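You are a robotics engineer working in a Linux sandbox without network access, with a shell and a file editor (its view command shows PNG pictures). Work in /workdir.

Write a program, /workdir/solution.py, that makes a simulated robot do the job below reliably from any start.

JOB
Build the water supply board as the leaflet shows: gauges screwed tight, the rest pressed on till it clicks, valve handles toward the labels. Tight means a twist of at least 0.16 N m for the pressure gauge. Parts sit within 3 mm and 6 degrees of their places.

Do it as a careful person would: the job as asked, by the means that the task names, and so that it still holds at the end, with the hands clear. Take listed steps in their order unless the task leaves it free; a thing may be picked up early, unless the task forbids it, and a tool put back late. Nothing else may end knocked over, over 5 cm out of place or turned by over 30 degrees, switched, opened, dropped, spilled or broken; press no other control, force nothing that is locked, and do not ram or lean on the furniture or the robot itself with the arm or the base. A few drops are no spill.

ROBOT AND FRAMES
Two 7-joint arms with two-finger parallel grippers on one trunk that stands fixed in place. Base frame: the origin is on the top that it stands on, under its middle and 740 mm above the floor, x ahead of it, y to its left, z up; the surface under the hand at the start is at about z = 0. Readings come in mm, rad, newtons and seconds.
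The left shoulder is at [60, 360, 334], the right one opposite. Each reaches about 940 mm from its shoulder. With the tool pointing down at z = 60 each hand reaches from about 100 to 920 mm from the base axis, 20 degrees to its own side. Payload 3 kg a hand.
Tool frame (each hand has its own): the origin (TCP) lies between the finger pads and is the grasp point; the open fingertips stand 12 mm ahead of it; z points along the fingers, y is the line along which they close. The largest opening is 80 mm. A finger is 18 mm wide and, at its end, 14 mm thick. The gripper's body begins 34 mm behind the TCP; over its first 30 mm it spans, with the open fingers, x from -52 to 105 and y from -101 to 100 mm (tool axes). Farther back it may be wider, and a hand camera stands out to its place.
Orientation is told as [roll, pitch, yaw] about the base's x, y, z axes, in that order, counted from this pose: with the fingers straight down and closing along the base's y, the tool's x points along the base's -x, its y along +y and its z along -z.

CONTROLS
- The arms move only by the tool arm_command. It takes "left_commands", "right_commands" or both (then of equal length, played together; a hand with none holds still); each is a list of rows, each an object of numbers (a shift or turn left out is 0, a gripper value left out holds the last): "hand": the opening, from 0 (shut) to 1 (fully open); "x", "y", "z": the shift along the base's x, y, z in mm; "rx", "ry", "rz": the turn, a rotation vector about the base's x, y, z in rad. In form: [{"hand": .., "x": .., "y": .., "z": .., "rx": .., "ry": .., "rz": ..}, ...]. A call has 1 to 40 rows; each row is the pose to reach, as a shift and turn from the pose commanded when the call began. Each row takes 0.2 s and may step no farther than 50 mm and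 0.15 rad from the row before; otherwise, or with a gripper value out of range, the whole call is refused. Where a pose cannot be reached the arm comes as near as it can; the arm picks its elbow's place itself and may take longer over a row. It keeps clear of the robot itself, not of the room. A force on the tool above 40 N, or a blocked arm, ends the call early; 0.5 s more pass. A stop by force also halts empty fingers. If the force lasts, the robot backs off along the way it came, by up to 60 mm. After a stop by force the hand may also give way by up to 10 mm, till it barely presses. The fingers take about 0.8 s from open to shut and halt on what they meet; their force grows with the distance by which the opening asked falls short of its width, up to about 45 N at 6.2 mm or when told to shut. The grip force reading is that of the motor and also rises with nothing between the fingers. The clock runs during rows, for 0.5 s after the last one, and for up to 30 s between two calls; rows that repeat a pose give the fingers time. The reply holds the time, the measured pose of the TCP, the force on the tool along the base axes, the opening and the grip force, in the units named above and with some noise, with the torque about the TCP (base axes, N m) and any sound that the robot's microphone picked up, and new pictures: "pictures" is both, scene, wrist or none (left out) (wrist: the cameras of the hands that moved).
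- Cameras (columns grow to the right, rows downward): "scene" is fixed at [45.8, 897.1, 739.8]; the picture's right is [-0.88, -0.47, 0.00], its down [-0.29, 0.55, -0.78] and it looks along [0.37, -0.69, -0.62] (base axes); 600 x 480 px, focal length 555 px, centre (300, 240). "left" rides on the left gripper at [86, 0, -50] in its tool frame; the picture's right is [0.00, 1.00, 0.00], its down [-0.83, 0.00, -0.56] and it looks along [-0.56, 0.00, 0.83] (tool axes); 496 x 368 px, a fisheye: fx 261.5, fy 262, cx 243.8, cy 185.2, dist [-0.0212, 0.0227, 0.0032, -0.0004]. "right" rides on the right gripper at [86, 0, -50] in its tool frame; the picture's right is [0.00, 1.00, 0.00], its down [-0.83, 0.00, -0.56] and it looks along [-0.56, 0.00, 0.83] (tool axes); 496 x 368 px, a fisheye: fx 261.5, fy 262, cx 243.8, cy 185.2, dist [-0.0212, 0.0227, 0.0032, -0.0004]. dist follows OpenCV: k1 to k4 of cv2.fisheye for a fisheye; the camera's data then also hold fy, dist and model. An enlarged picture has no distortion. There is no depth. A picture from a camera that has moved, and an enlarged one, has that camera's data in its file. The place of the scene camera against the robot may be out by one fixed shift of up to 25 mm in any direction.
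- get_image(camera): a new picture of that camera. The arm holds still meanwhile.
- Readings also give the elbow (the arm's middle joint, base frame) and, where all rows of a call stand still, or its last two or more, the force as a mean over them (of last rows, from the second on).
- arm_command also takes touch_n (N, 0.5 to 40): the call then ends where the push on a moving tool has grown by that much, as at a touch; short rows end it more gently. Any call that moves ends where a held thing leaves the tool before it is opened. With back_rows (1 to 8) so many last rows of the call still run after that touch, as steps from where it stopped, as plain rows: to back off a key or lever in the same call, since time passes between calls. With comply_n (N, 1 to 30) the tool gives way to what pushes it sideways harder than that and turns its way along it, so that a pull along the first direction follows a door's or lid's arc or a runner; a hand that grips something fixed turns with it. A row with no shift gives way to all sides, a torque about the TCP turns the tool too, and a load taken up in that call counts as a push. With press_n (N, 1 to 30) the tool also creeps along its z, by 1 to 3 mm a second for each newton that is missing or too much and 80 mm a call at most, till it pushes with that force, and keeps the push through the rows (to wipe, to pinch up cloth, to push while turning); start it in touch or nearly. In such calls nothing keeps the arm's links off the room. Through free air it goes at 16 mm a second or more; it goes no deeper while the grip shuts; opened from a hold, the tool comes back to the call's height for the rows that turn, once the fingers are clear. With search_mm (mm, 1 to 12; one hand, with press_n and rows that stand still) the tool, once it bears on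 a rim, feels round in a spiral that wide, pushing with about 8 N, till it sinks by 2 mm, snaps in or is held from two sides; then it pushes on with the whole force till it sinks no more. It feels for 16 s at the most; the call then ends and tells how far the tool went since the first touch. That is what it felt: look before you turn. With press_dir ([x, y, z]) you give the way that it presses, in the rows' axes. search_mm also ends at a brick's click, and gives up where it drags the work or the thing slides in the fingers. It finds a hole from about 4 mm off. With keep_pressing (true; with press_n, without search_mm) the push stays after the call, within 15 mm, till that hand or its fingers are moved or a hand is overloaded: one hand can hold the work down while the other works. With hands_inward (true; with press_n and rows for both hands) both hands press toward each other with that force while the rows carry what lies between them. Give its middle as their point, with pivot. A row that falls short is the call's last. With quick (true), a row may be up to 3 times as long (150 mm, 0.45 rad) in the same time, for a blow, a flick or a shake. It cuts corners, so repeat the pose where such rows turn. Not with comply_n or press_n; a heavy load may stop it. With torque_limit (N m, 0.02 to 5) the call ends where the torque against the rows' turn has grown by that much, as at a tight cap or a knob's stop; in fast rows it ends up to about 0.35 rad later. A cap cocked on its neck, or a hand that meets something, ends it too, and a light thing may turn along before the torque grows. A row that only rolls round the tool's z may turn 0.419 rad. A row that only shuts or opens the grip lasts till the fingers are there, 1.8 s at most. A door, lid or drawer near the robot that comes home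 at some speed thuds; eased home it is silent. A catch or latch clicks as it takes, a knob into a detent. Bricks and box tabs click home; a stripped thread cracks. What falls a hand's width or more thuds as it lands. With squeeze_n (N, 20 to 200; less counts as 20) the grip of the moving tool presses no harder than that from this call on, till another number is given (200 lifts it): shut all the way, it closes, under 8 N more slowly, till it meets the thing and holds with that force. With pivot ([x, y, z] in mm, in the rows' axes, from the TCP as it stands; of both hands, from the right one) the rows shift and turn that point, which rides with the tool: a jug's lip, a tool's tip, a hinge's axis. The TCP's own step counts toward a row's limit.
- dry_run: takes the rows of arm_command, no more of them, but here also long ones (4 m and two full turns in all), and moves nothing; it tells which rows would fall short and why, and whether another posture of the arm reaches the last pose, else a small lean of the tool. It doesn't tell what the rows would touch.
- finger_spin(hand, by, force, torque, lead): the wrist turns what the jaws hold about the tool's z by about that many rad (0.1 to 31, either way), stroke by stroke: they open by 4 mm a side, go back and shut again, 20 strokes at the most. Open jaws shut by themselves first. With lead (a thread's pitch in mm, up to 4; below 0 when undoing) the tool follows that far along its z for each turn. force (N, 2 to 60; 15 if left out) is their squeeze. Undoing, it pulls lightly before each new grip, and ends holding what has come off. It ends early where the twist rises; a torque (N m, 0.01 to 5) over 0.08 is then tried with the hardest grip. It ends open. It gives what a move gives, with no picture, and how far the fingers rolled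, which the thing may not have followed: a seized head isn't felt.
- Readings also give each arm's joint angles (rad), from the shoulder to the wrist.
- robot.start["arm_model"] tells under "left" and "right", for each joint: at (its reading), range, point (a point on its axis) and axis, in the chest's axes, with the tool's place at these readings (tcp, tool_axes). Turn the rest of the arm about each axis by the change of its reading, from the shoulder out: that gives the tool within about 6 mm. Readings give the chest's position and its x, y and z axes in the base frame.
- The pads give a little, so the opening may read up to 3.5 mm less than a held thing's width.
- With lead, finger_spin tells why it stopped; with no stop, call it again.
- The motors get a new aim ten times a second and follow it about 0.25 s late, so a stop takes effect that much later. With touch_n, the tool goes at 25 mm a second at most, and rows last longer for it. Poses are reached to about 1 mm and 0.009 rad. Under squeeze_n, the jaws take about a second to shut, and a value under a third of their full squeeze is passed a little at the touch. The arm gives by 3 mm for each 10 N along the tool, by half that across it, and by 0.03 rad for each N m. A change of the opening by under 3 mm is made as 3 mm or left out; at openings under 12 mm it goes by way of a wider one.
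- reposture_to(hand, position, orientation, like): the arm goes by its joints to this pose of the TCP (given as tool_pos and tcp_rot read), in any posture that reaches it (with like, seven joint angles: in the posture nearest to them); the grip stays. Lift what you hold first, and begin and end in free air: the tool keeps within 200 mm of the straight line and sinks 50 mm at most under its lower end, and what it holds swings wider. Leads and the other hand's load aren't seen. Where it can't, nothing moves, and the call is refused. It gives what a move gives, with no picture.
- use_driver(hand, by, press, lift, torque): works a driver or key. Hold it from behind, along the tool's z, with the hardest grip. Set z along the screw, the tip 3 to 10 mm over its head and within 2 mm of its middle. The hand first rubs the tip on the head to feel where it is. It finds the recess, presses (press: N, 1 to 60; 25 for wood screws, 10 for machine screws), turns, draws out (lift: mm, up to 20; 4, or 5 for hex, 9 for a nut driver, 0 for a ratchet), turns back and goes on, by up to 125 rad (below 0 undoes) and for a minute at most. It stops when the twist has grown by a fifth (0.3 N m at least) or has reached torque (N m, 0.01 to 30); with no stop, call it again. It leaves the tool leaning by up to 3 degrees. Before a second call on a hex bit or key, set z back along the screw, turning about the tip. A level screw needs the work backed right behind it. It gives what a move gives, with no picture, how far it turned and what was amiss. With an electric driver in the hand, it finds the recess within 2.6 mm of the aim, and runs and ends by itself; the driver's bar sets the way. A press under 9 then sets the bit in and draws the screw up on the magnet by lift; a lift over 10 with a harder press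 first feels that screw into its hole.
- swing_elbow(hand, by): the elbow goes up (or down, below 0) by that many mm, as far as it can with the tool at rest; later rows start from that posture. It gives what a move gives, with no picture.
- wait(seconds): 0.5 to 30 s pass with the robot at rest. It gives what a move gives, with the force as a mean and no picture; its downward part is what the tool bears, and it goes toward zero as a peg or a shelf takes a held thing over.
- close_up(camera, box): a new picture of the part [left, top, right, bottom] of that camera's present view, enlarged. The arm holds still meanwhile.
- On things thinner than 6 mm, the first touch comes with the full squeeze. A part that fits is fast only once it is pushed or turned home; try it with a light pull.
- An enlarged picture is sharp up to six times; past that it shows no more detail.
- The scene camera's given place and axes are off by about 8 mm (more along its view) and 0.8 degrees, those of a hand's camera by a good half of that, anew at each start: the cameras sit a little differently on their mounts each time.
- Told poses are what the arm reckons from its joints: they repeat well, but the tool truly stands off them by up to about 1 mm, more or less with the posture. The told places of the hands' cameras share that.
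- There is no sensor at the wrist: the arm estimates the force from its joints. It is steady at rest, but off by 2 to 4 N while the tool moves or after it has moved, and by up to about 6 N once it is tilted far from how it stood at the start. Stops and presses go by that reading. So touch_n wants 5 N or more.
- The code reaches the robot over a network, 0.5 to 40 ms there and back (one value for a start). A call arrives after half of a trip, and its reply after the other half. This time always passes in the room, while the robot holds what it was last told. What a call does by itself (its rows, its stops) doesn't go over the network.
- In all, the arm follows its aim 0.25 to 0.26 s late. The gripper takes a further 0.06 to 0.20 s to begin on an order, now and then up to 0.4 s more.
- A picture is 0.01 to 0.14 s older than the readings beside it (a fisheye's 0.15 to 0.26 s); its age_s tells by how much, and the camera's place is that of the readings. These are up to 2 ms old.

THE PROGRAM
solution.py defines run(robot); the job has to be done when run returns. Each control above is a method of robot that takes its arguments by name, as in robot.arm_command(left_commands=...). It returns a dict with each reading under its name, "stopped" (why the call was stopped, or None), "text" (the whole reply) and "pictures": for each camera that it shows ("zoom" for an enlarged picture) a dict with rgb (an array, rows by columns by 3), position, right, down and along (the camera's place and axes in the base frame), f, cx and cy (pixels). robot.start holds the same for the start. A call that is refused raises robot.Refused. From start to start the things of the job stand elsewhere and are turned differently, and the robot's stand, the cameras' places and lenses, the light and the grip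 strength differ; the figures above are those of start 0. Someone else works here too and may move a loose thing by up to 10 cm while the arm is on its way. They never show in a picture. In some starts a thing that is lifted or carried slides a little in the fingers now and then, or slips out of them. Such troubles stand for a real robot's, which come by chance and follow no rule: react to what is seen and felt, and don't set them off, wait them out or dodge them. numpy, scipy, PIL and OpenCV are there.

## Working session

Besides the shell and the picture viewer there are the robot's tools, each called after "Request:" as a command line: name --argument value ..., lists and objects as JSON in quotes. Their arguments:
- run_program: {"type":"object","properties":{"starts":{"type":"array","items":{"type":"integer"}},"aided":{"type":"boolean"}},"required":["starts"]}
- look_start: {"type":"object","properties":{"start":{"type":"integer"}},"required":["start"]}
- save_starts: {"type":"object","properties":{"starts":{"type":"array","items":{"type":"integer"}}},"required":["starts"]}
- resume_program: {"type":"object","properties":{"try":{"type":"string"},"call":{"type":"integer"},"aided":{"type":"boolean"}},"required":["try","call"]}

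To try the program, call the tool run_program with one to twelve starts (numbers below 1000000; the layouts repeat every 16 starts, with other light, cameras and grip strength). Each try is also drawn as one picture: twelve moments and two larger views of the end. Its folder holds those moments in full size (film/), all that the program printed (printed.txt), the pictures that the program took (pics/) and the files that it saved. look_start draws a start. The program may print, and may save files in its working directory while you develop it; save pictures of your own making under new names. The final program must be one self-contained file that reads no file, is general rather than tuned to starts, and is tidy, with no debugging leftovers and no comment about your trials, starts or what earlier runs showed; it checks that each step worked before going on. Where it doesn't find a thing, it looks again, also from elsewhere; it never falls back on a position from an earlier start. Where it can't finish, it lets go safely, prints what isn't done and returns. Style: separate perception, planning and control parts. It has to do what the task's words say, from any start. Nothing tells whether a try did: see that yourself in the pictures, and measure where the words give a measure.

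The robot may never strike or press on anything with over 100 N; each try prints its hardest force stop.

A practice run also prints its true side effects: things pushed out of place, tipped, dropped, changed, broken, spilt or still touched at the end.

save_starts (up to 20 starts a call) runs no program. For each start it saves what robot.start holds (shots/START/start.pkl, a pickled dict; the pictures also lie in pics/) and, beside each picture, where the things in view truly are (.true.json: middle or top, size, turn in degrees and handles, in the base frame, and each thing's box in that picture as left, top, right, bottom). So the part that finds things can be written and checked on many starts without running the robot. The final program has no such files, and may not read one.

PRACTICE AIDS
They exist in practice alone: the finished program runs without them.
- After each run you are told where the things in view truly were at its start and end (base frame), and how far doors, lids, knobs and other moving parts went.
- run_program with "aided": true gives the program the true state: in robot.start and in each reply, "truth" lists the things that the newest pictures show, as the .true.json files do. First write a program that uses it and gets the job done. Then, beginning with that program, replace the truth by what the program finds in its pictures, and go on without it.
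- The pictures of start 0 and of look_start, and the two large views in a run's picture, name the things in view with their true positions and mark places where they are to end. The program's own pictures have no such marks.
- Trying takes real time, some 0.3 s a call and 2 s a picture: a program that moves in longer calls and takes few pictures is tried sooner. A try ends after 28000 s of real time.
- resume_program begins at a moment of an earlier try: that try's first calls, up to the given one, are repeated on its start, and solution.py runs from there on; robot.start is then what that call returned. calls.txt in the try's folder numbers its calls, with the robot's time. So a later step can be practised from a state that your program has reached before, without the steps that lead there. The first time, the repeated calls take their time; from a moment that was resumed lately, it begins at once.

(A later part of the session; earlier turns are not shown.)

```bash
cd /workdir; cat src/50_control.py; cat src/25_kinematics.py
```

```text
# ======================================================================================================
# Control
# ======================================================================================================

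class Setback(Exception):
    """A step didn't go as planned. where is the spot that needs another look, if there is one."""

    def __init__(self, message, where=None):
        super().__init__(message)
        self.where = where


class Refusal(Setback):
    """The robot refused a call."""


class Rig:
    """The robot, its latest readings, and the number of clicks that it has heard."""

    def __init__(self, robot):
        self.robot, self.readings, self.clicks, self.arms = robot, dict(robot.start), 0, {}
        self.arms = {hand: Arm(self, hand) for hand in HANDS}

    def call(self, control, **arguments):
        try:
            reply = getattr(self.robot, control)(**arguments)
        except self.robot.Refused as refusal:
            raise Refusal(f'{control} was refused: {refusal}') from refusal
        self.readings.update(reply)
        self.clicks += any(sound in str(reply.get('heard')) for sound in ('snap', 'click'))
        for arm in self.arms.values():
            arm.check_hold(str(reply.get('stopped')))
        return reply

    def body(self):
        return sum((arm_body(arm.hand, arm.joints) + hand_body(arm.opening).moved(arm.pose)
                    for arm in self.arms.values()), TRUNK)


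class Arm:
    """One arm with its hand and camera, and the kind of part that it holds, by which grasp."""

    def __init__(self, rig, hand):
        self.rig, self.hand = rig, hand
        self.load, self.grasp = None, None
        self.trail, self.way = [], None
        self.calibration, self.chance = Calibration(), np.random.default_rng(0)
        self.lens = View(rig.call('get_image', camera=hand)['pictures'][hand], np.eye(4), self.calibration)

    def reading(self, name):
        return np.array(self.rig.readings[f'{self.hand}_{name}'], float)

    @property
    def pose(self):
        axes = Rotation.from_euler('xyz', self.reading('tcp_rot')).as_matrix()
        return pose(self.reading('tool_pos'), axes) @ FINGERS_DOWN

    @property
    def joints(self):
        return self.reading('joint angles')

    @property
    def opening(self):
        return float(self.reading('grip_width'))

    @property
    def part(self):
        return Part(self.load, self.pose @ inverse(self.grasp.local))

    def picture(self, scenery=NOTHING):
        reply = self.rig.call('get_image', camera=self.hand)
        return View(reply['pictures'][self.hand], self.pose, self.calibration, self.rig.body() + scenery)

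    def sight(self, scenery=NOTHING):
        """The camera as it now stands, without a new picture."""
        self.lens.tool, self.lens.cover = self.pose, self.rig.body() + scenery
        self.lens.update()
        return self.lens

    def close_up(self, centre, half, scenery=NOTHING):
        """A picture of all within half of a point, enlarged unless that fills the view."""
        middle = self.sight().project(centre).clip(20, self.lens.size - 20)
        radius = self.lens.focal[0] * np.arctan(half / np.linalg.norm(centre - self.lens.eye))
        if radius > 175:
            return self.picture(scenery)
        box = np.r_[(middle - radius).clip(0, None), np.minimum(middle + radius, self.lens.size)]
        reply = self.rig.call('close_up', camera=self.hand, box=[int(round(edge)) for edge in box])
        return View(reply['pictures']['zoom'], self.pose, self.calibration, self.rig.body() + scenery)

    def check_hold(self, stopped):
        if self.load and (self.opening < 3 or f'({self.hand} hand): the held thing left' in stopped):
            lost, self.load = self.part, None
            raise Setback(f'the {lost.kind.name} slipped out of the {self.hand} hand', lost.centre)

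    def command(self, rows, **options):
        return self.rig.call('arm_command', **{f'{self.hand}_commands': rows}, **options)

    def rows(self, path, step):
        """Rows that lead the tool straight through the poses, at most step apart."""
        start, rows = self.pose, []
        for a, b in zip([start, *path], path):
            move, rotation = difference(a, b)
            count = int(max(np.linalg.norm(move), 200 * np.linalg.norm(rotation)) / step) + 1
            for share in np.arange(1, count + 1) / count:
                T = pose(share * move + a[:3, 3]) @ turn(rotation, share) @ pose(axes=a[:3, :3])
                values = np.concatenate(difference(start, T)).tolist()
                rows.append(dict(zip(('x', 'y', 'z', 'rx', 'ry', 'rz'), values)))
        return rows

    def can_follow(self, path):
        reply = self.rig.call('dry_run', **{f'{self.hand}_commands': self.rows(path, 30)})
        return not any('fall short' in key for key in reply)

    def short_of(self, T):
        return np.linalg.norm(T[:3, 3] - self.pose[:3, 3])

    def move(self, *path, step=20):
        """Goes straight through the poses in free air. A jolt as it lifts off something doesn't end that."""
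        for _ in range(4):
            start, rows = self.pose, self.rows(path, step)
            stopped = self.command(rows + rows[-1:])['stopped']
            if stopped and rows[0]['z'] > 1 and self.short_of(start) < 4:
                continue
            if stopped or self.short_of(path[-1]) < 1.5:
                break
            path = path[-1:]
        if self.short_of(path[-1]) > 8:
            raise Setback(f'the {self.hand} hand was held up')

    def feel(self, T, force=8):
        """Goes slowly toward a pose, till it touches something. Returns how far it stopped short."""
        self.command(self.rows([T], max(2.5, self.short_of(T) / 36)), touch_n=force)
        return self.short_of(T)

    def rise_to(self, height):
        self.move(shift(z=height - self.pose[2, 3]) @ self.pose)

    def leave(self):
        """Goes back up the way by which it came down."""
        if self.way:
            entry, over, _ = self.way.poses
            lifted = above(self.pose, max(0.0, over[2, 3] - self.pose[2, 3]))
            self.move(lifted, pose(entry[:3, 3], lifted[:3, :3]))
            self.way = None

    def travel(self, space, goal):
        """Goes by its joints to a posture. Returns whether it got there."""
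        for attempt in range(4):
            route = space.route(self.joints, goal, self.chance, direct=attempt == 0)
            if route is None:
                return False
            for start, end in zip([self.joints, *route], route):
                self.trail.append(self.joints)
                if not self.swing(start, end):
                    break
            else:
                return True
        return False

    def step_back(self):
        """Retraces its last swing. Returns whether there was one."""
        return bool(self.trail) and self.swing(self.joints, self.trail.pop())

    def swing(self, start, end):
        """Goes from one posture to another in short steps. Returns whether it could keep to that line."""
        line = np.linspace(start, end, int(np.abs(end - start).max() / 0.8) + 2)
        for last, posture in zip(line, line[1:]):
            if np.ptp(ball_centres(self.hand, np.array([self.joints, last])), axis=0).max() > 55:
                return False
            T = tool_pose(self.hand, posture)
            try:
                reply = self.rig.call('reposture_to', hand=self.hand, position=T[:3, 3].tolist(),
                                      orientation=roll_pitch_yaw(T @ FINGERS_DOWN).tolist(), like=posture.tolist())
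            except Refusal:
                return False
            if reply['stopped'] and self.short_of(T) > 10:
                raise Setback(f'the {self.hand} arm was stopped: {reply["stopped"]}')
        return True

    def open(self, opening):
        self.load = None
        if abs(opening - self.opening) > 1.5:
            self.command([{'hand': min(opening / 80, 1.0)}])

    def shut(self):
        """Shuts the fingers with their whole force."""
        self.command([{'hand': 0.0}] * 2)

    def take(self, part, grasp):
        """Feels its way to a part, and grips it."""
        T = grasp.tool(part)
        if self.feel(T) > 2.5:
            raise Setback(f'the {self.hand} hand touched something on its way to the {part.kind.name}', part.centre)
        self.shut()
        width = self.opening
        if not -3.5 < width - grasp.width < 3.5 + 24 * abs(grasp.skew):
            self.open(grasp.opening)
            raise Setback(f'the {self.hand} hand shut to {width:.0f} mm on the {part.kind.name}', part.centre)
        if width > grasp.width + 3.5:
            grasp = replace(grasp, local=inverse(part.pose) @ T, width=width, upright=False)
        self.load, self.grasp = part.kind, replace(grasp, skew=0.0, spare=12.0)

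    def let_go(self):
        """Lowers what it holds till that bears on something, lets go and rises clear."""
        start = self.pose
        self.feel(shift(z=-start[2, 3]) @ start, 10)
        self.open(self.grasp.opening)
        self.move(pose(start[:3, 3], self.pose[:3, :3]))

    def press(self, force, seconds, **options):
        """Presses straight down."""
        self.command([{'z': 0.0}] * int(seconds / 0.2), press_n=force, press_dir=[0, 0, -1], **options)

    def shove(self, depth):
        """Adds a short push to a press, for what takes more than a steady press may give."""
        self.command([{'z': -depth}, {'z': -depth}, {'z': 3.0}])

    def ease(self):
        """Takes the push off what the tool bears on."""
        for _ in range(3):
            push = self.reading('force')[2]
            if push < 6:
                return
            self.command([{'z': 0.3 * (push - 2)}])

    def screw(self, angle, torque):
        """Screws what stands between the fingers in, or out. Returns how far it turned, and whether it got tight."""
        self.load, turned = None, 0.0
        for _ in range(4):
            reply = self.rig.call('finger_spin', hand=self.hand, by=angle - turned, force=20, torque=torque,
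                                  lead=np.copysign(GAUGE_PITCH, angle))
            turned += np.copysign(float(reply.get('fingers rolled', 0)), angle)
            if reply['stopped'] or abs(turned) > abs(angle) - 0.2:
                break
        return turned, 'rose to the torque' in reply['text']

    def twist(self, angle, torque):
        """Turns slowly about the vertical, unless that takes more than the torque."""
        T = self.pose
        T[:3] = np.c_[turn(UP, angle)[:3, :3] @ T[:3, :3], T[:3, 3]]
        self.command(self.rows([T], 4), torque_limit=torque)


# ======================================================================================================
# Kinematics
# ======================================================================================================

def link(joint, angle):
    """The pose of a link in the one before it, for each angle."""
    angle = np.asarray(angle, float)
    c, s, zero = np.cos(angle), np.sin(angle), np.zeros(angle.shape)
    ct, st, offset = np.cos(LINK_TWIST[joint]), np.sin(LINK_TWIST[joint]), LINK_OFFSET[joint]
    entries = [c, -s, zero, zero + LINK_LENGTH[joint], s * ct, c * ct, zero - st, zero - st * offset,
               s * st, c * st, zero + ct, zero + ct * offset, zero, zero, zero, zero + 1]
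    return np.stack(entries, -1).reshape(angle.shape + (4, 4))


def joint_signs(hand):
    return np.where(np.arange(7) % 2, (1, 1, 1, -1, 1, -1, 1), -SIDE[hand])


def arm_base(hand):
    return shift(60, 360 * SIDE[hand])


def link_poses(hand, joints):
    """The poses of the base, the seven links and the tool."""
    angles = joints * joint_signs(hand) + JOINT_ZERO
    poses = [arm_base(hand)]
    for joint in range(7):
        poses.append(poses[-1] @ link(joint, angles[..., joint]))
    return poses + [poses[-1] @ FLANGE_TO_TOOL]


def tool_pose(hand, joints):
    return link_poses(hand, joints)[-1]


def to_end(joints):
    return np.minimum(joints - JOINT_LOW, JOINT_HIGH - joints)


def postures(hand, T, count=48):
    """Joint angles that bring the tool to a pose, in closed form for a spread of last-joint angles."""
    last = np.linspace(JOINT_LOW[6], JOINT_HIGH[6], count + 2)[1:-1] * -SIDE[hand]
    wrist = inverse(arm_base(hand)) @ T @ inverse(FLANGE_TO_TOOL) @ np.linalg.inv(link(6, last))
    shoulder = np.einsum('nji,nj->ni', wrist[:, :3, :3], LINK_OFFSET[0] * UP - wrist[:, :3, 3])
    upper, lower, crank = LINK_OFFSET[2], LINK_OFFSET[4], LINK_LENGTH[3]
    a, b = np.hypot(upper, crank), np.hypot(lower, crank)
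    found = []
    with np.errstate(invalid='ignore'):
        elbow = (np.arccos((a * a + b * b - (shoulder ** 2).sum(1)) / (2 * a * b))
                 + np.arctan2(upper, crank) + np.arctan2(lower, crank) - 2 * np.pi)
        seen = carry(np.linalg.inv(link(3, np.nan_to_num(elbow)) @ link(4, 0.0)), -upper * UP)
        rise = np.arcsin(seen[:, 2] / np.hypot(shoulder[:, 0], shoulder[:, 1]))
    for sixth in np.array([rise, np.pi - rise]) - heading(shoulder.T):
        fifth = heading(seen.T) - heading(np.einsum('nij,nj->in', link(5, sixth)[:, :3, :3], shoulder))
        R = wrist[:, :3, :3] @ (link(3, elbow) @ link(4, fifth) @ link(5, sixth))[:, :3, :3].transpose(0, 2, 1)
        for k in (1, -1):
            found.append(np.stack([np.arctan2(k * R[:, 1, 2], k * R[:, 0, 2]), k * np.arccos(R[:, 2, 2].clip(-1, 1)),
                                   np.arctan2(k * R[:, 2, 1], -k * R[:, 2, 0]), elbow, fifth, sixth, last], 1))
    joints = ((np.concatenate(found) - JOINT_ZERO) * joint_signs(hand) - JOINT_LOW) % (2 * np.pi) + JOINT_LOW
    return joints[(to_end(joints) > JOINT_SLACK).all(1)]


BALL_RADII = np.array([ball[3] for balls in LINK_BALLS.values() for ball in balls], float)
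BALL_LINKS = np.array([index for index, balls in LINK_BALLS.items() for _ in balls])


def ball_centres(hand, joints):
    poses = link_poses(hand, joints)
    return np.concatenate([carry(poses[index], np.array(balls)[:, :3]) for index, balls in LINK_BALLS.items()], -2)


def arm_body(hand, joints):
    """The links of an arm, without the hand."""
    balls = zip(ball_centres(hand, joints)[BALL_LINKS < 8], BALL_RADII)
    return Body(lathe('grey', (-r, 0.45 * r), (-0.4 * r, r), (0.4 * r, r), (r, 0.45 * r), sides=8).moved(pose(centre))
                for centre, r in balls)


FINGERS_DOWN = turn(EY, np.pi)
CAMERA_MOUNT = pose((86, 0, -50), axes_from((-0.562, 0, 0.827), EY))
FEET = {hand: ARM_FOOT.moved(arm_base(hand)) for hand in HANDS}
TRUNK = MAST + FEET['left'] + FEET['right']
# The robot won't take a hand close to the columns of its arms.
COLUMNS = Body(s for foot in FEET.values() for s in foot.solids if s.is_round).grown(27)
KEEP_OFF = TRUNK + COLUMNS
```

```bash
cd /workdir; head -300 src/40_planning.py
```

```text
# ======================================================================================================
# Planning
# ======================================================================================================

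class Bench:
    """What is known of the workplace."""

    def __init__(self, board):
        self.board = board
        self.pegboard = NOTHING
        self.loose = []
        self.fitted = {}

    def seat(self, place):
        return self.board @ shift(ROW_X[place.row], 0, CLIP_FLOOR) @ place.seat

    def missing(self, kind):
        """How many parts of a kind are still needed and not yet found."""
        needed = sum(place.kind is kind and place not in self.fitted for place in PLACES)
        return max(0, needed - sum(part.kind is kind for part in self.loose))

    def furniture(self):
        return (LEAFLET + NEXT_BENCH).moved(self.board)

    def things(self, but=()):
        """All that lies on the bench."""
        parts = [part for part in [*self.fitted.values(), *self.loose] if part not in but]
        return sum((part.body for part in parts), (BOARD_BASE + BOARD_LABELS).moved(self.board) + self.pegboard)

    def obstacles(self, but=()):
        return self.things(but) + self.furniture() + BENCH_TOP.moved(self.board)

    def to_edge(self, points):
        """How far each point is inside the bench's edge."""
        flat = carry(inverse(self.board), points)[..., :2]
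        return np.minimum(flat - BENCH_LOW, BENCH_HIGH - flat).min(-1)

    def hazard(self, points):
        """How likely a part that falls from each point is to tumble off the bench, from 0 to about 1."""
        return np.exp(-self.to_edge(points).clip(-30) / (points[..., 2].clip(30) ** 1.5 / 11))

    def finished(self):
        """The parts as they will stand on the finished board."""
        return sum((place.kind.body.moved(self.seat(place)) for place in PLACES), NOTHING)

    def grid(self, pitch, border):
        """Points spread over the bench top."""
        xs, ys = (np.linspace(low + border, high - border, int(round((high - low - 2 * border) / pitch)) + 1)
                  for low, high in zip(BENCH_LOW, BENCH_HIGH))
        return carry(self.board, np.array([(x, y, 0) for y in ys for x in xs]))


JOINT_WEIGHT = np.array([1.2, 1.2, 0.8, 0.8, 0.5, 0.5, 0.3])
HOME = np.array([0.0, -0.45, 0.0, 2.2, 0.0, 1.35, 0.0])
PARKED = np.array([0.45, -0.3, -1.3, 1.9, 0.0, 1.44, 0.0])
ROOM_LOW, ROOM_HIGH = np.array([-330, -880, 0]), np.array([950, 880, 1150])
MARGIN = 12


def joint_distance(a, b):
    return np.linalg.norm((a - b) * JOINT_WEIGHT, axis=-1)


def strain(joints):
    """How awkward a posture is: joints near their ends, or the elbow and the forearm twisted."""
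    return (0.15 / (to_end(joints) + 0.02)).sum(-1) + 0.25 * joints[..., 2] ** 2 + 0.1 * joints[..., 4] ** 2


@dataclass
class Way:
    """Poses for the tool to go straight through, and the posture in which the arm starts on them."""
    poses: list
    posture: np.ndarray
    cost: float


class Space:
    """The room of one arm while the other rests. In transit all of the arm stays above the floor height."""

    def __init__(self, hand, bench, obstacles, other_joints=PARKED, floor=68):
        self.hand, self.bench, self.floor = hand, bench, floor
        solids = (obstacles + MAST + FEET[OTHER[hand]]).solids
        self.tall = Body(s for s in solids if s.corners[:, 2].max() > floor)
        self.low = Body(s for s in solids if floor / 2 < s.corners[:, 2].max() <= floor)
        self.other = ball_centres(OTHER[hand], other_joints)
        self.load, self.middle = np.zeros((0, 3)), None

    def beside(self, other_joints):
        space = copy.copy(self)
        space.other = ball_centres(OTHER[self.hand], other_joints)
        return space

    def carrying(self, kind, grasp):
        space = copy.copy(self)
        space.load, space.middle = (carry(inverse(grasp.local), points) for points in (kind.samples, kind.middle))
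        return space

    def room(self, joints, in_transit=True):
        """For each posture, the least distance from the arm to anything; at work, the hand doesn't count."""
        centres = np.concatenate([ball_centres(self.hand, joints), carry(tool_pose(self.hand, joints), self.load)], 1)
        radii, links = np.r_[BALL_RADII, [10] * len(self.load)], np.r_[BALL_LINKS, [8] * len(self.load)]
        chosen = links < (9 if in_transit else 8)
        centres, radii, links = centres[:, chosen], radii[chosen], links[chosen]
        gaps = np.minimum((centres - ROOM_LOW).min(-1), (ROOM_HIGH - centres).min(-1))
        floor = self.floor - MARGIN if in_transit else self.floor / 2 - MARGIN
        gaps[:, links > 2] = np.minimum(gaps, centres[..., 2] - floor)[:, links > 2]
        for mine, body in ((links > 0, self.tall), (links > 4, FEET[self.hand]),
                           (links == 8, COLUMNS) if in_transit else (links > 2, self.low)):
            gaps[:, mine] = np.minimum(gaps[:, mine], body.distance(centres[:, mine], 120))
        for mine, theirs, their_radii in ((links >= 7, centres[:, links <= 3], radii[links <= 3]),
                                          (links > 2, self.other[None], BALL_RADII)):
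            apart = np.linalg.norm(centres[:, mine, None] - theirs[:, None], axis=-1) - their_radii
            gaps[:, mine] = np.minimum(gaps[:, mine], apart.min(-1))
        return (gaps - radii).min(1)

    def load_at(self, joints):
        return carry(tool_pose(self.hand, joints), self.middle)

    def lowered(self, joints, ends, along, chance):
        """The postures, changed to hold the load low between the ends, and more or less toward the bench's middle."""
        start, goal = self.load_at(ends)
        targets = start + along * (goal - start)
        targets += chance.uniform(0, 0.6, along.shape) ** 2 * (self.bench.board[:3, 3] - targets)
        targets += chance.normal(0, 50, targets.shape)
        targets[:, 2] = self.floor + 25 + chance.exponential(60, len(targets))
        for _ in range(5):
            at = self.load_at(joints)
            slope = np.stack([self.load_at(joints + 0.01 * step) - at for step in np.eye(7)], -1) / 0.01
            joints = joints + np.einsum('nij,nj->ni', np.linalg.pinv(slope), targets - at).clip(-0.3, 0.3)
        return joints

    def step_costs(self, nodes):
        """The cost of the step between each two postures: its length, and what a slip on the way would risk."""
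        costs = joint_distance(nodes[:, None], nodes) + 0.2
        if self.middle is not None:
            line = self.load_at(np.linspace(nodes[:, None], nodes, 7))
            hazards = self.bench.hazard((line[1:] + line[:-1]) / 2)
            lengths = np.linalg.norm(np.diff(line, axis=0), axis=-1) + 10 * costs
            costs += (hazards * lengths).sum(0) / 15
        return costs

    def reach(self, poses, near, from_transit=True):
        """The best way for the tool to go straight through the poses, or None."""
        options = postures(self.hand, poses[0])
        if len(options):
            options = options[self.room(options, from_transit) > (MARGIN if from_transit else MARGIN / 2)]
        if not len(options):
            return None
        latest, cost = options, strain(options)
        for T in poses[1:]:
            further = postures(self.hand, T, 144)
            if not len(further):
                return None
            steps = joint_distance(latest[:, None], further)
            latest = further[steps.argmin(1)]
            blocked = (steps.min(1) > 0.8) | (self.room(latest, in_transit=False) < MARGIN / 2)
            cost = cost + strain(latest) / len(poses) + 100 * blocked
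        cost = np.where(cost < 10, cost + joint_distance(options, near), np.inf)
        return Way(poses, options[cost.argmin()], cost.min()) if cost.min() < np.inf else None

    def route(self, start, goal, chance, direct=True):
        """Postures to pass through, the goal last, or None."""
        ends = np.array([start, goal])
        tight = self.room(ends) - 2

        def free(a, b):
            steps = np.linspace(a, b, int(joint_distance(a, b) / 0.03) + 3)
            margin = (tight + 40 * joint_distance(steps[:, None], ends)).min(1).clip(None, MARGIN)
            return (self.room(steps) > margin).all()

        if direct and self.middle is None and free(start, goal):
            return [goal]
        for scatter in (0.15, 0.3, 0.45, 0.6):
            along, homeward = chance.uniform(-0.3, 1.3, (250, 1)).clip(0, 1), chance.uniform(0, 1, (250, 1))
            vias = start + along * (goal - start)
            vias += homeward * (HOME - vias) * (0.5, 1, 1, 1, 1, 1, 0) + chance.normal(0, scatter, vias.shape)
            if self.middle is not None:
                low = np.arange(250) % 5 > 0
                vias[low] = self.lowered(vias[low], ends, along[low], chance)
            vias = vias.clip(JOINT_LOW + 0.15, JOINT_HIGH - 0.15)
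            nodes = np.concatenate([ends, vias[self.room(vias) > 2 * MARGIN][:45 if self.middle is None else 80]])
            costs = self.step_costs(nodes)
            costs[0, 1] *= direct
            way = shortest_way(nodes, costs, free)
            if way:
                return way
        return None


def shortest_way(nodes, costs, free):
    """The nodes that lead most cheaply from the first to the second, in steps that are free; or None."""
    checked = set()
    for _ in range(200):
        before = dijkstra(costs, indices=0, return_predecessors=True)[1]
        if before[1] < 0:
            break
        way = [1]
        while way[0]:
            way.insert(0, before[way[0]])
        for a, b in zip(way, way[1:]):
            if (a, b) not in checked and not free(nodes[a], nodes[b]):
                costs[a, b] = costs[b, a] = 0
                break
            checked.add((a, b))
        else:
            return list(nodes[way[1:]])
    return None


def plan_look(space, near, points, distance, blockers, earlier=(), azimuths=range(0, 360, 30), elevations=(56, 72)):
    """A posture from which the hand's camera sees the points, from another side than the earlier eyes did."""
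    target, options = points.mean(0), []
    for azimuth, elevation in itertools.product(azimuths, elevations):
        level = carry(turn(UP, azimuth * DEG), EX)
        outward = level * np.cos(elevation * DEG) + UP * np.sin(elevation * DEG)
        eye = target + distance * outward
        if eye[0] < 70:
            continue
        apart = min([angle_between(outward, other - target) for other in earlier], default=np.pi)
        fault = 12 * blockers.blocks(eye, points).mean() + 8 * ramp(apart, 55 * DEG, 10 * DEG)
        for roll in (0, 50, -50):
            camera = pose(eye, axes_from(-outward, np.cross(level, UP))) @ turn(UP, roll * DEG)
            options.append((fault + abs(roll) / 100, camera @ inverse(CAMERA_MOUNT)))
    best = (np.inf, None)
    for fault, T in sorted(options, key=lambda option: option[0]):
        way = space.reach([T], near) if fault + 1 < best[0] else None
        if way and fault + way.cost < best[0]:
            best = (fault + way.cost, way.posture)
    return best[1]


@dataclass(eq=False)
class Grasp:
    """The tool's pose in a part's frame, the point that the fingers shut on and the width that they find there.

    The fingers come down turned by the skew, and as a rule turn the part straight as they shut.
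    """
    local: np.ndarray
    point: tuple
    width: float
    upright: bool = False
    merit: float = 0.0
    spare: float = 12.0
    skew: float = 0.0

    @property
    def opening(self):
        return self.width + self.spare + 24 * abs(self.skew)

    def tool(self, part):
        T = part.pose @ self.local
        if not self.skew:
            return T
        pivot = carry(part.pose, self.point)
        return pose(pivot) @ turn(UP, self.skew) @ pose(-pivot) @ T


@lru_cache(maxsize=None)
def hand_skin(opening):
    """Points on the fingers, and on the rest of the hand."""
    solids = hand_body(opening).solids
    return Body(solids[:4]).skin(6), Body(solids[4:]).skin(14)


def clearance(poses, points, obstacles, reach):
    """For each pose, the least distance from the points to the obstacles; below zero it is only rough."""
    room = obstacles.distance(carry(poses, points[::11]), reach).min(1)
    room[room > 0] = obstacles.distance(carry(poses[room > 0], points), reach).min(1)
    return room


def hand_room(poses, opening, obstacles):
    """For each tool pose, the least distance to the obstacles from the fingers and from the rest of the hand."""
    rooms = [clearance(poses.reshape(-1, 4, 4), points, obstacles, 15) for points in hand_skin(round(opening))]
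    return np.reshape(rooms, (2, *poses.shape[:-2]))


def upright_grasps(kind):
    """The grasps from above by which a part can be fitted.

    Those are best that show the camera a valve's handle. On a header the hand may lean, to give the arm room.
    """
    point, width = kind.upright
    yaws, leans = (range(-165, 181, 15), [0]) if kind in FITTINGS else ((0, 180), (0, 20, -20))
    return [Grasp(pose(point) @ turn(EY, lean * DEG) @ turn(UP, (yaw + 180) * DEG) @ FINGERS_DOWN, point, width, True,
                  10.0 - abs(lean) / 7 - (0 if kind.is_round else abs(yaw) / 90)) for yaw in yaws for lean in leans]


@lru_cache(maxsize=64)
def side_grasps(kind, up):
    """All other grasps that come down steeply enough on a part, in whose frame the vertical is up.

    For a header those are far the best by which it can be set upright.
    """
    angles = np.arange(0, 360, 7.5) * DEG
    rays = np.stack([np.cos(angles), np.sin(angles), 0 * angles], 1)
    across = [(np.cross(UP, ray), ray * np.sin(lean) + UP * np.cos(lean))
              for ray in rays[::2] for lean in angles[:25:2]]
```

```bash
cd /workdir; tail -n +301 src/40_planning.py
```

```text
    along = [(UP, ray) for ray in rays]
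    grasps = []
    for holds, ways in ((kind.grips, across), (kind.pinches, along)):
        ways = [(closing, outward) for closing, outward in ways
                if outward @ up > np.cos(50 * DEG) and abs(closing @ up) < np.sin(33 * DEG)]
        for (point, width, merit), (closing, outward), flip, rise in itertools.product(
                holds, ways, (1, -1), (3.5, 7, 10)):
            local = pose(point + rise * outward, axes_from(-outward, flip * np.cross(outward, closing)))
            merit -= 0.035 * rise ** 2 + 3 * angle_between(outward, up) + 4 * abs(closing @ up)
            merit -= 15 * (kind not in FITTINGS and outward[2] < np.cos(50 * DEG))
            grasps.append(Grasp(local, point, width, merit=merit))
    return grasps


def cramped_grasps(part, obstacles):
    """Grasps for a lying part in a tight spot, found by varying those that leave the most room for their lean."""
    chance, up = np.random.default_rng(0), unit(part.pose[2, :3] * (1, 1, 0))
    low, high = np.array([(-55 * DEG, 55 * DEG), (-28 * DEG, 28 * DEG), (3, 10), (-5, 5)]).T
    holds = [(hold, UP) for hold in part.kind.grips] + [(hold, np.cross(up, UP)) for hold in part.kind.pinches]
    for ((point, width, _), across), flip in itertools.product(holds, (1, -1)):
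        level = pose(point, axes_from(-up, flip * across))
        trials = chance.uniform(low, high, (300, 4))
        for _ in range(6):
            grasps = [Grasp(level @ turn(EY, lean) @ shift(aside, 0, -rise), point, width, skew=skew,
                            merit=-4 * abs(skew) - 0.2 * rise) for lean, skew, rise, aside in trials]
            fingers, rest = hand_room(np.array([grasp.tool(part) for grasp in grasps]), width + 15, obstacles)
            merits = np.minimum(np.minimum(fingers + 2, rest), 6) + [0.3 * grasp.merit for grasp in grasps]
            order = np.argsort(-merits)
            best = order[np.sort(np.unique(np.round(trials[order, 0] / (3 * DEG)), return_index=True)[1])][:10]
            if merits[best[0]] < -12:
                break
            scatter = chance.normal(0, 0.07, (len(best), 15, 4)) * (high - low)
            trials = np.r_[trials[best], (trials[best, None] + scatter).reshape(-1, 4).clip(low, high)]
        yield from (grasps[k] for k in best)


def candidate_grasps(part, obstacles):
    """Batches of grasps for a resting part, the plainest first."""
    plain = [grasp for grasp in upright_grasps(part.kind) if grasp.tool(part)[2, 2] < -np.cos(56 * DEG)]
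    plain += side_grasps(part.kind, tuple(part.pose[2, :3].round(2)))
    yield plain
    if part.kind in FITTINGS and abs(part.pose[2, 2]) < 0.5:
        yield [replace(grasp, skew=skew) for grasp in plain for skew in (-18 * DEG, 18 * DEG)]
        yield list(cramped_grasps(part, obstacles))
        yield [replace(grasp, skew=skew) for grasp in plain for skew in (-35 * DEG, 35 * DEG)]


def above(T, height=45):
    """The pose from which the tool comes down to another: as straight above it as the pads allow."""
    closing = T[:3, 1]
    return pose(height * unit(UP - closing[2] * closing)) @ T


def free_grasps(part, obstacles, grasps, is_wanted):
    """Those of the grasps that are wanted and for which the hand has room, best first."""
    body, found = part.body, []
    for opening in {round(grasp.opening) for grasp in grasps}:
        group = [grasp for grasp in grasps if round(grasp.opening) == opening]
        poses = np.array([grasp.tool(part) for grasp in group])
        rest = clearance(poses, hand_skin(0)[1], obstacles, 13)
        group, poses, rest = list(itertools.compress(group, rest > 2)), poses[rest > 2], rest[rest > 2]
        for spare in (12, 7) if group else ():
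            points = hand_skin(round(replace(group[0], spare=spare).opening))[0]
            fingers = clearance(poses, points, obstacles, 4)
            merits = 1.2 * np.minimum(fingers, 3.3) + 0.4 * np.minimum(rest, 12) + 0.25 * spare
            found += [replace(group[k], merit=group[k].merit + merits[k], spare=spare)
                      for k in np.flatnonzero(fingers > 0.8)]
    obstacles = obstacles + body
    for grasp in filter(is_wanted, sorted(found, key=lambda grasp: -grasp.merit)):
        T = grasp.tool(part)
        if (hand_room(T, grasp.opening + 6 - grasp.spare, body) > (1, 3)).all():
            if hand_room(np.array([above(T, height) for height in (12, 26, 45)]), grasp.opening, obstacles).min() > 0.8:
                yield grasp


def taking_grasps(grasps, held, margin=2.0):
    """Those of the grasps by which the other hand can take over a part so held, best first.

    Fingers that close across the giver's are best: between them the two pairs of pads set the part straight.
    """
    if not grasps:
        return []
    poses = inverse(held.local) @ np.array([grasp.local for grasp in grasps])
    giver = hand_body(held.width) + Body(hand_body(held.width + 12).solids[:4])
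    fingers, rest = np.min([hand_room(shift(z=-away) @ poses @ shift(z=-back), opening, giver)
                            for opening, back, away in ((grasps[0].width, 0, 0), (grasps[0].width, 0, -20),
                                                        (grasps[0].opening, 0, 0), (grasps[0].opening, 20, 0))], 0)
    merits = (np.minimum(fingers, 4) + 0.2 * np.minimum(rest, 15) - 5 * np.abs(poses[:, 1, 1])
              + [grasp.merit for grasp in grasps])
    return [grasps[k] for k in np.argsort(-merits, kind='stable') if fingers[k] > margin and rest[k] > 3 * margin]


ENTRIES = np.array([height * UP for height in (15, 40, 65)]
                   + [carry(turn(UP, bearing * DEG), offset) for offset in ((90, 0, 40), (90, 0, 65), (170, 0, 45))
                      for bearing in range(0, 360, 45)])


def plan_way_down(space, T, opening, obstacles, near=HOME):
    """A clear way down to a tool pose, or None. It starts low and well inside the bench's edge, where the arm can
    swing with the space's load."""
    over = above(T)
    if not space.reach([over, T], near, from_transit=False):
        return None
    faults = space.bench.hazard(carry(over, space.middle) + ENTRIES) + np.linalg.norm(ENTRIES, axis=1) / 2000
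    for offset in ENTRIES[np.argsort(faults)]:
        line = np.array([pose(share * offset) @ over for share in np.linspace(1, 0.15, 7)])
        room = np.r_[hand_room(line, opening, obstacles), [obstacles.distance(carry(line, space.load)).min(1)]]
        way = (room > 3 + np.linspace(1, 0, 7) * np.hypot(*offset[:2]) / 40).all() and space.reach([line[0], over, T], near)
        if way:
            return way
    return None


def plan_seatings(bench, space, grasp, place, near=HOME):
    """Ways to bring a held part down on its place."""
    obstacles = bench.obstacles([bench.fitted.get(place)]) + KEEP_OFF
    space = space.carrying(place.kind, grasp)
    for yaw in range(0, 360, 30) if place.kind.is_round else (0,):
        T = bench.seat(place) @ turn(UP, yaw * DEG) @ grasp.local
        way = hand_room(T, grasp.opening, obstacles).min() > 1.5 and plan_way_down(space, T, grasp.opening, obstacles, near)
        if way:
            yield way


def seating_grasps(bench, place):
    """For each hand, the upright grasps with which it reaches a place most at ease."""
    grasps, found = upright_grasps(place.kind), {}
    for hand in HANDS:
        space = Space(hand, bench, bench.obstacles())
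        costs = np.array([min((way.cost for way in plan_seatings(bench, space, grasp, place)), default=np.inf)
                          for grasp in (grasps[:1] if place.kind.is_round else grasps)])
        found[hand] = list(itertools.compress(grasps, itertools.cycle(costs < costs.min() + 1.6)))
    return found


@dataclass
class Pick:
    hand: str
    part: Part
    grasp: Grasp
    way: Way

    def resembles(self, other):
        move, rotation = difference(self.way.poses[-1], other.way.poses[-1])
        return self.hand == other.hand and np.linalg.norm(move) < 12 and np.linalg.norm(rotation) < 20 * DEG


def plan_picks(bench, part, obstacles, finals=None):
    """Ways to pick up a part, best first.

    With finals, the grasps by which each hand can fit it, only those that are one of them or lead to one.
    """
    def attitude(hand, grasp):
        return hand, grasp.point, grasp.upright, *grasp.tool(part)[:3, :2].round(3).flat

    def serves(hand, grasp):
        if attitude(hand, grasp) in out_of_reach:
            return False
        if finals is None:
            return True
        if grasp.upright:
            return any(np.allclose(grasp.local, final.local) for final in finals[hand])
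        alike = (hand, *grasp.local[2].round(1), np.linalg.norm(grasp.local[:2, 3]).round(1))
        if alike not in passable:
            passable[alike] = part.kind in FITTINGS and bool(taking_grasps(finals[OTHER[hand]], grasp))
        return passable[alike]

    spaces = {hand: Space(hand, bench, obstacles) for hand in HANDS if from_arm(hand, part.centre) < 930}
    obstacles, passable, out_of_reach = obstacles + KEEP_OFF, {}, set()
    nearby = obstacles.near(part.centre, 330)
    for grasps in candidate_grasps(part, nearby):
        useful = free_grasps(part, nearby, grasps, lambda grasp: any(serves(hand, grasp) for hand in spaces))
        for grasp in itertools.islice(useful, 150):
            ways = {hand: plan_way_down(spaces[hand].carrying(part.kind, grasp), grasp.tool(part), grasp.opening,
                                        obstacles) for hand in spaces if serves(hand, grasp)}
            out_of_reach.update(attitude(hand, grasp) for hand, way in ways.items() if not way)
            for hand in sorted(filter(ways.get, ways), key=lambda hand: ways[hand].cost):
                yield Pick(hand, part, grasp, ways[hand])


def from_arm(hand, points):
    return np.linalg.norm((points - arm_base(hand)[:3, 3])[..., :2], axis=-1)


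def nearer_hand(point):
    return 'left' if point[1] > 0 else 'right'


@lru_cache(maxsize=256)
def gets_shut_in(bench, part):
    """Whether a loose fitting would be in the way of the finished board, or hard to reach beside it."""
    finished = bench.finished()
    gap = finished.distance(carry(part.pose, part.kind.samples), 200).min()
    if part.kind not in FITTINGS or gap > 150:
        return False
    obstacles = bench.obstacles(bench.loose) + (finished + bench.furniture()).grown(6)
    return gap < 10 or not any(plan_picks(bench, part, obstacles))


@dataclass
class Meeting:
    giving: Way
    taking: Way
    grasp: Grasp


STAND_OFF = shift(z=-70)


def plan_meetings(bench, giver, kind, held, finals, near):
    """Ways for the hands to meet over the bench, so that the other takes a part upright; best first."""
    taker, obstacles = OTHER[giver], bench.obstacles()
    spots = bench.grid(90, 130)
    over_board = BOARD_BASE.moved(bench.board).distance(spots) < 40
    faults = np.abs(spots - (380, 0, 0)) @ (1 / 250, 1 / 300, 0) + 1.2 * over_board
    faults += 10 * ((bench.furniture() + TRUNK).distance(spots, 150) < 130)
    options, grasps = [], taking_grasps(finals, held) or taking_grasps(finals, held, 0.8)
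    for (rank, grasp), k, yaw, tip, height in itertools.product(
            enumerate(grasps[:4]), np.argsort(faults)[:8], (0, 30, -30, 60, -60), (0, 25, -25), (120, 160, 240)):
        spot = spots[k] + height * UP
        fault = faults[k] + 0.6 * rank + abs(yaw) / 90 + abs(tip) / 60 + 10 * bench.hazard(spot)
        options.append((fault, grasp, pose(spot) @ turn(UP, yaw * DEG) @ turn(EX, tip * DEG)))
    options.sort(key=lambda option: option[0])
    spaces = {hand: Space(hand, bench, obstacles) for hand in HANDS}
    spaces[giver] = spaces[giver].carrying(kind, held)
    for batch in range(0, len(options), 60):
        found = []
        for fault, grasp, spot in options[batch:batch + 60]:
            a, b = held.local[:3, 2], grasp.local[:3, 2]
            between = pose(grasp.local[:3, 3], axes_from(a + b + 0.01 * held.local[:3, 0], a - b))
            T = spot @ pose(axes=axes_from(-UP, -SIDE[giver] * EY)) @ inverse(between)
            giving = (hand_room(T @ grasp.local, grasp.opening, obstacles).min() > MARGIN
                      and spaces[giver].reach([T @ held.local, T @ held.local @ STAND_OFF], near))
            taking = giving and spaces[taker].beside(giving.posture).reach(
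                [T @ grasp.local @ STAND_OFF, T @ grasp.local], HOME)
            if taking:
                found.append((fault + giving.cost + taking.cost, Meeting(giving, taking, grasp)))
        yield from (meeting for _, meeting in sorted(found, key=lambda entry: entry[0])[:3])


def resting_poses(kind, grasp):
    """Poses over the origin in which to let go of a held part: standing or lying, whichever leaves the tool the
    more upright, and else leaning more and more toward how it hangs from the upright tool."""
    outward = -grasp.local[:3, 2]
    rests = [rest for rest in kind.rests if not 0.2 < abs(rest[2, 2]) < 0.9]
    if kind.is_round:
        rests = [rest @ turn(UP, heading(rest[2]) - heading(outward)) for rest in rests]
    rest = max(rests, key=lambda rest: rest[2, :3] @ outward)
    lean = carry(rest, outward)
    for share in (0, 0.2, 0.4, 1):
        attitude = turn(unit(np.cross(lean, UP)), share * angle_between(lean, UP)) @ rest
        T = attitude @ pose(-kind.middle)
        T = shift(z=-carry(T, kind.body.corners())[:, 2].min()) @ T
        if hand_room(T @ grasp.local, grasp.opening, BENCH_TOP)[1] > 4:
            yield T


def plan_put_downs(bench, space, kind, grasp, rest, start, finals):
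    """Ways to lay a held part so on a free spot of the bench: those first from where it can go to its place."""
    spots, obstacles = bench.grid(45, 110), bench.obstacles() + KEEP_OFF
    around = bench.things() + bench.finished() + bench.furniture() + TRUNK
    room = around.distance(spots + 12 * UP, 110)
    cramped = ramp((bench.furniture() + MAST).distance(spots + 12 * UP, 200), 170, 0)
    space = space.carrying(kind, grasp)
    pickers = [hand for hand in HANDS if finals[hand if rest[2, 2] > 0.7 else OTHER[hand]]] or HANDS
    farthest = np.maximum(from_arm(space.hand, spots), np.min([from_arm(hand, spots) for hand in pickers], 0))
    awkward = ramp(COLUMNS.distance(spots, 300), 260, 60) + 4 * ramp(farthest, 730, 900)
    faults = np.linalg.norm(spots - start, axis=1) / 20 + 80 * (cramped + awkward) + 300 * bench.hazard(spots + 100 * UP)
    spare = []
    for gap, spot in itertools.product((15, 5), spots[np.argsort(faults - room)]):
        ways = []
        for yaw in range(0, 360, 30):
            T = pose(spot) @ turn(UP, yaw * DEG) @ rest
            tool, samples = T @ grasp.local, carry(T, kind.samples)
            if (around.distance(samples).min() > gap and bench.to_edge(samples).min() > 50
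                    and hand_room(tool, grasp.opening, obstacles)[1] > 4):
                ways.append(plan_way_down(space, tool, grasp.opening, obstacles))
        for way in sorted(filter(None, ways), key=lambda way: way.cost)[:2]:
            laid = Part(kind, way.poses[-1] @ inverse(grasp.local))
            if len(spare) > 11 or any(plan_picks(bench, laid, bench.obstacles() + bench.finished(), finals)):
                yield way
            else:
                spare.append(way)
    yield from spare
```

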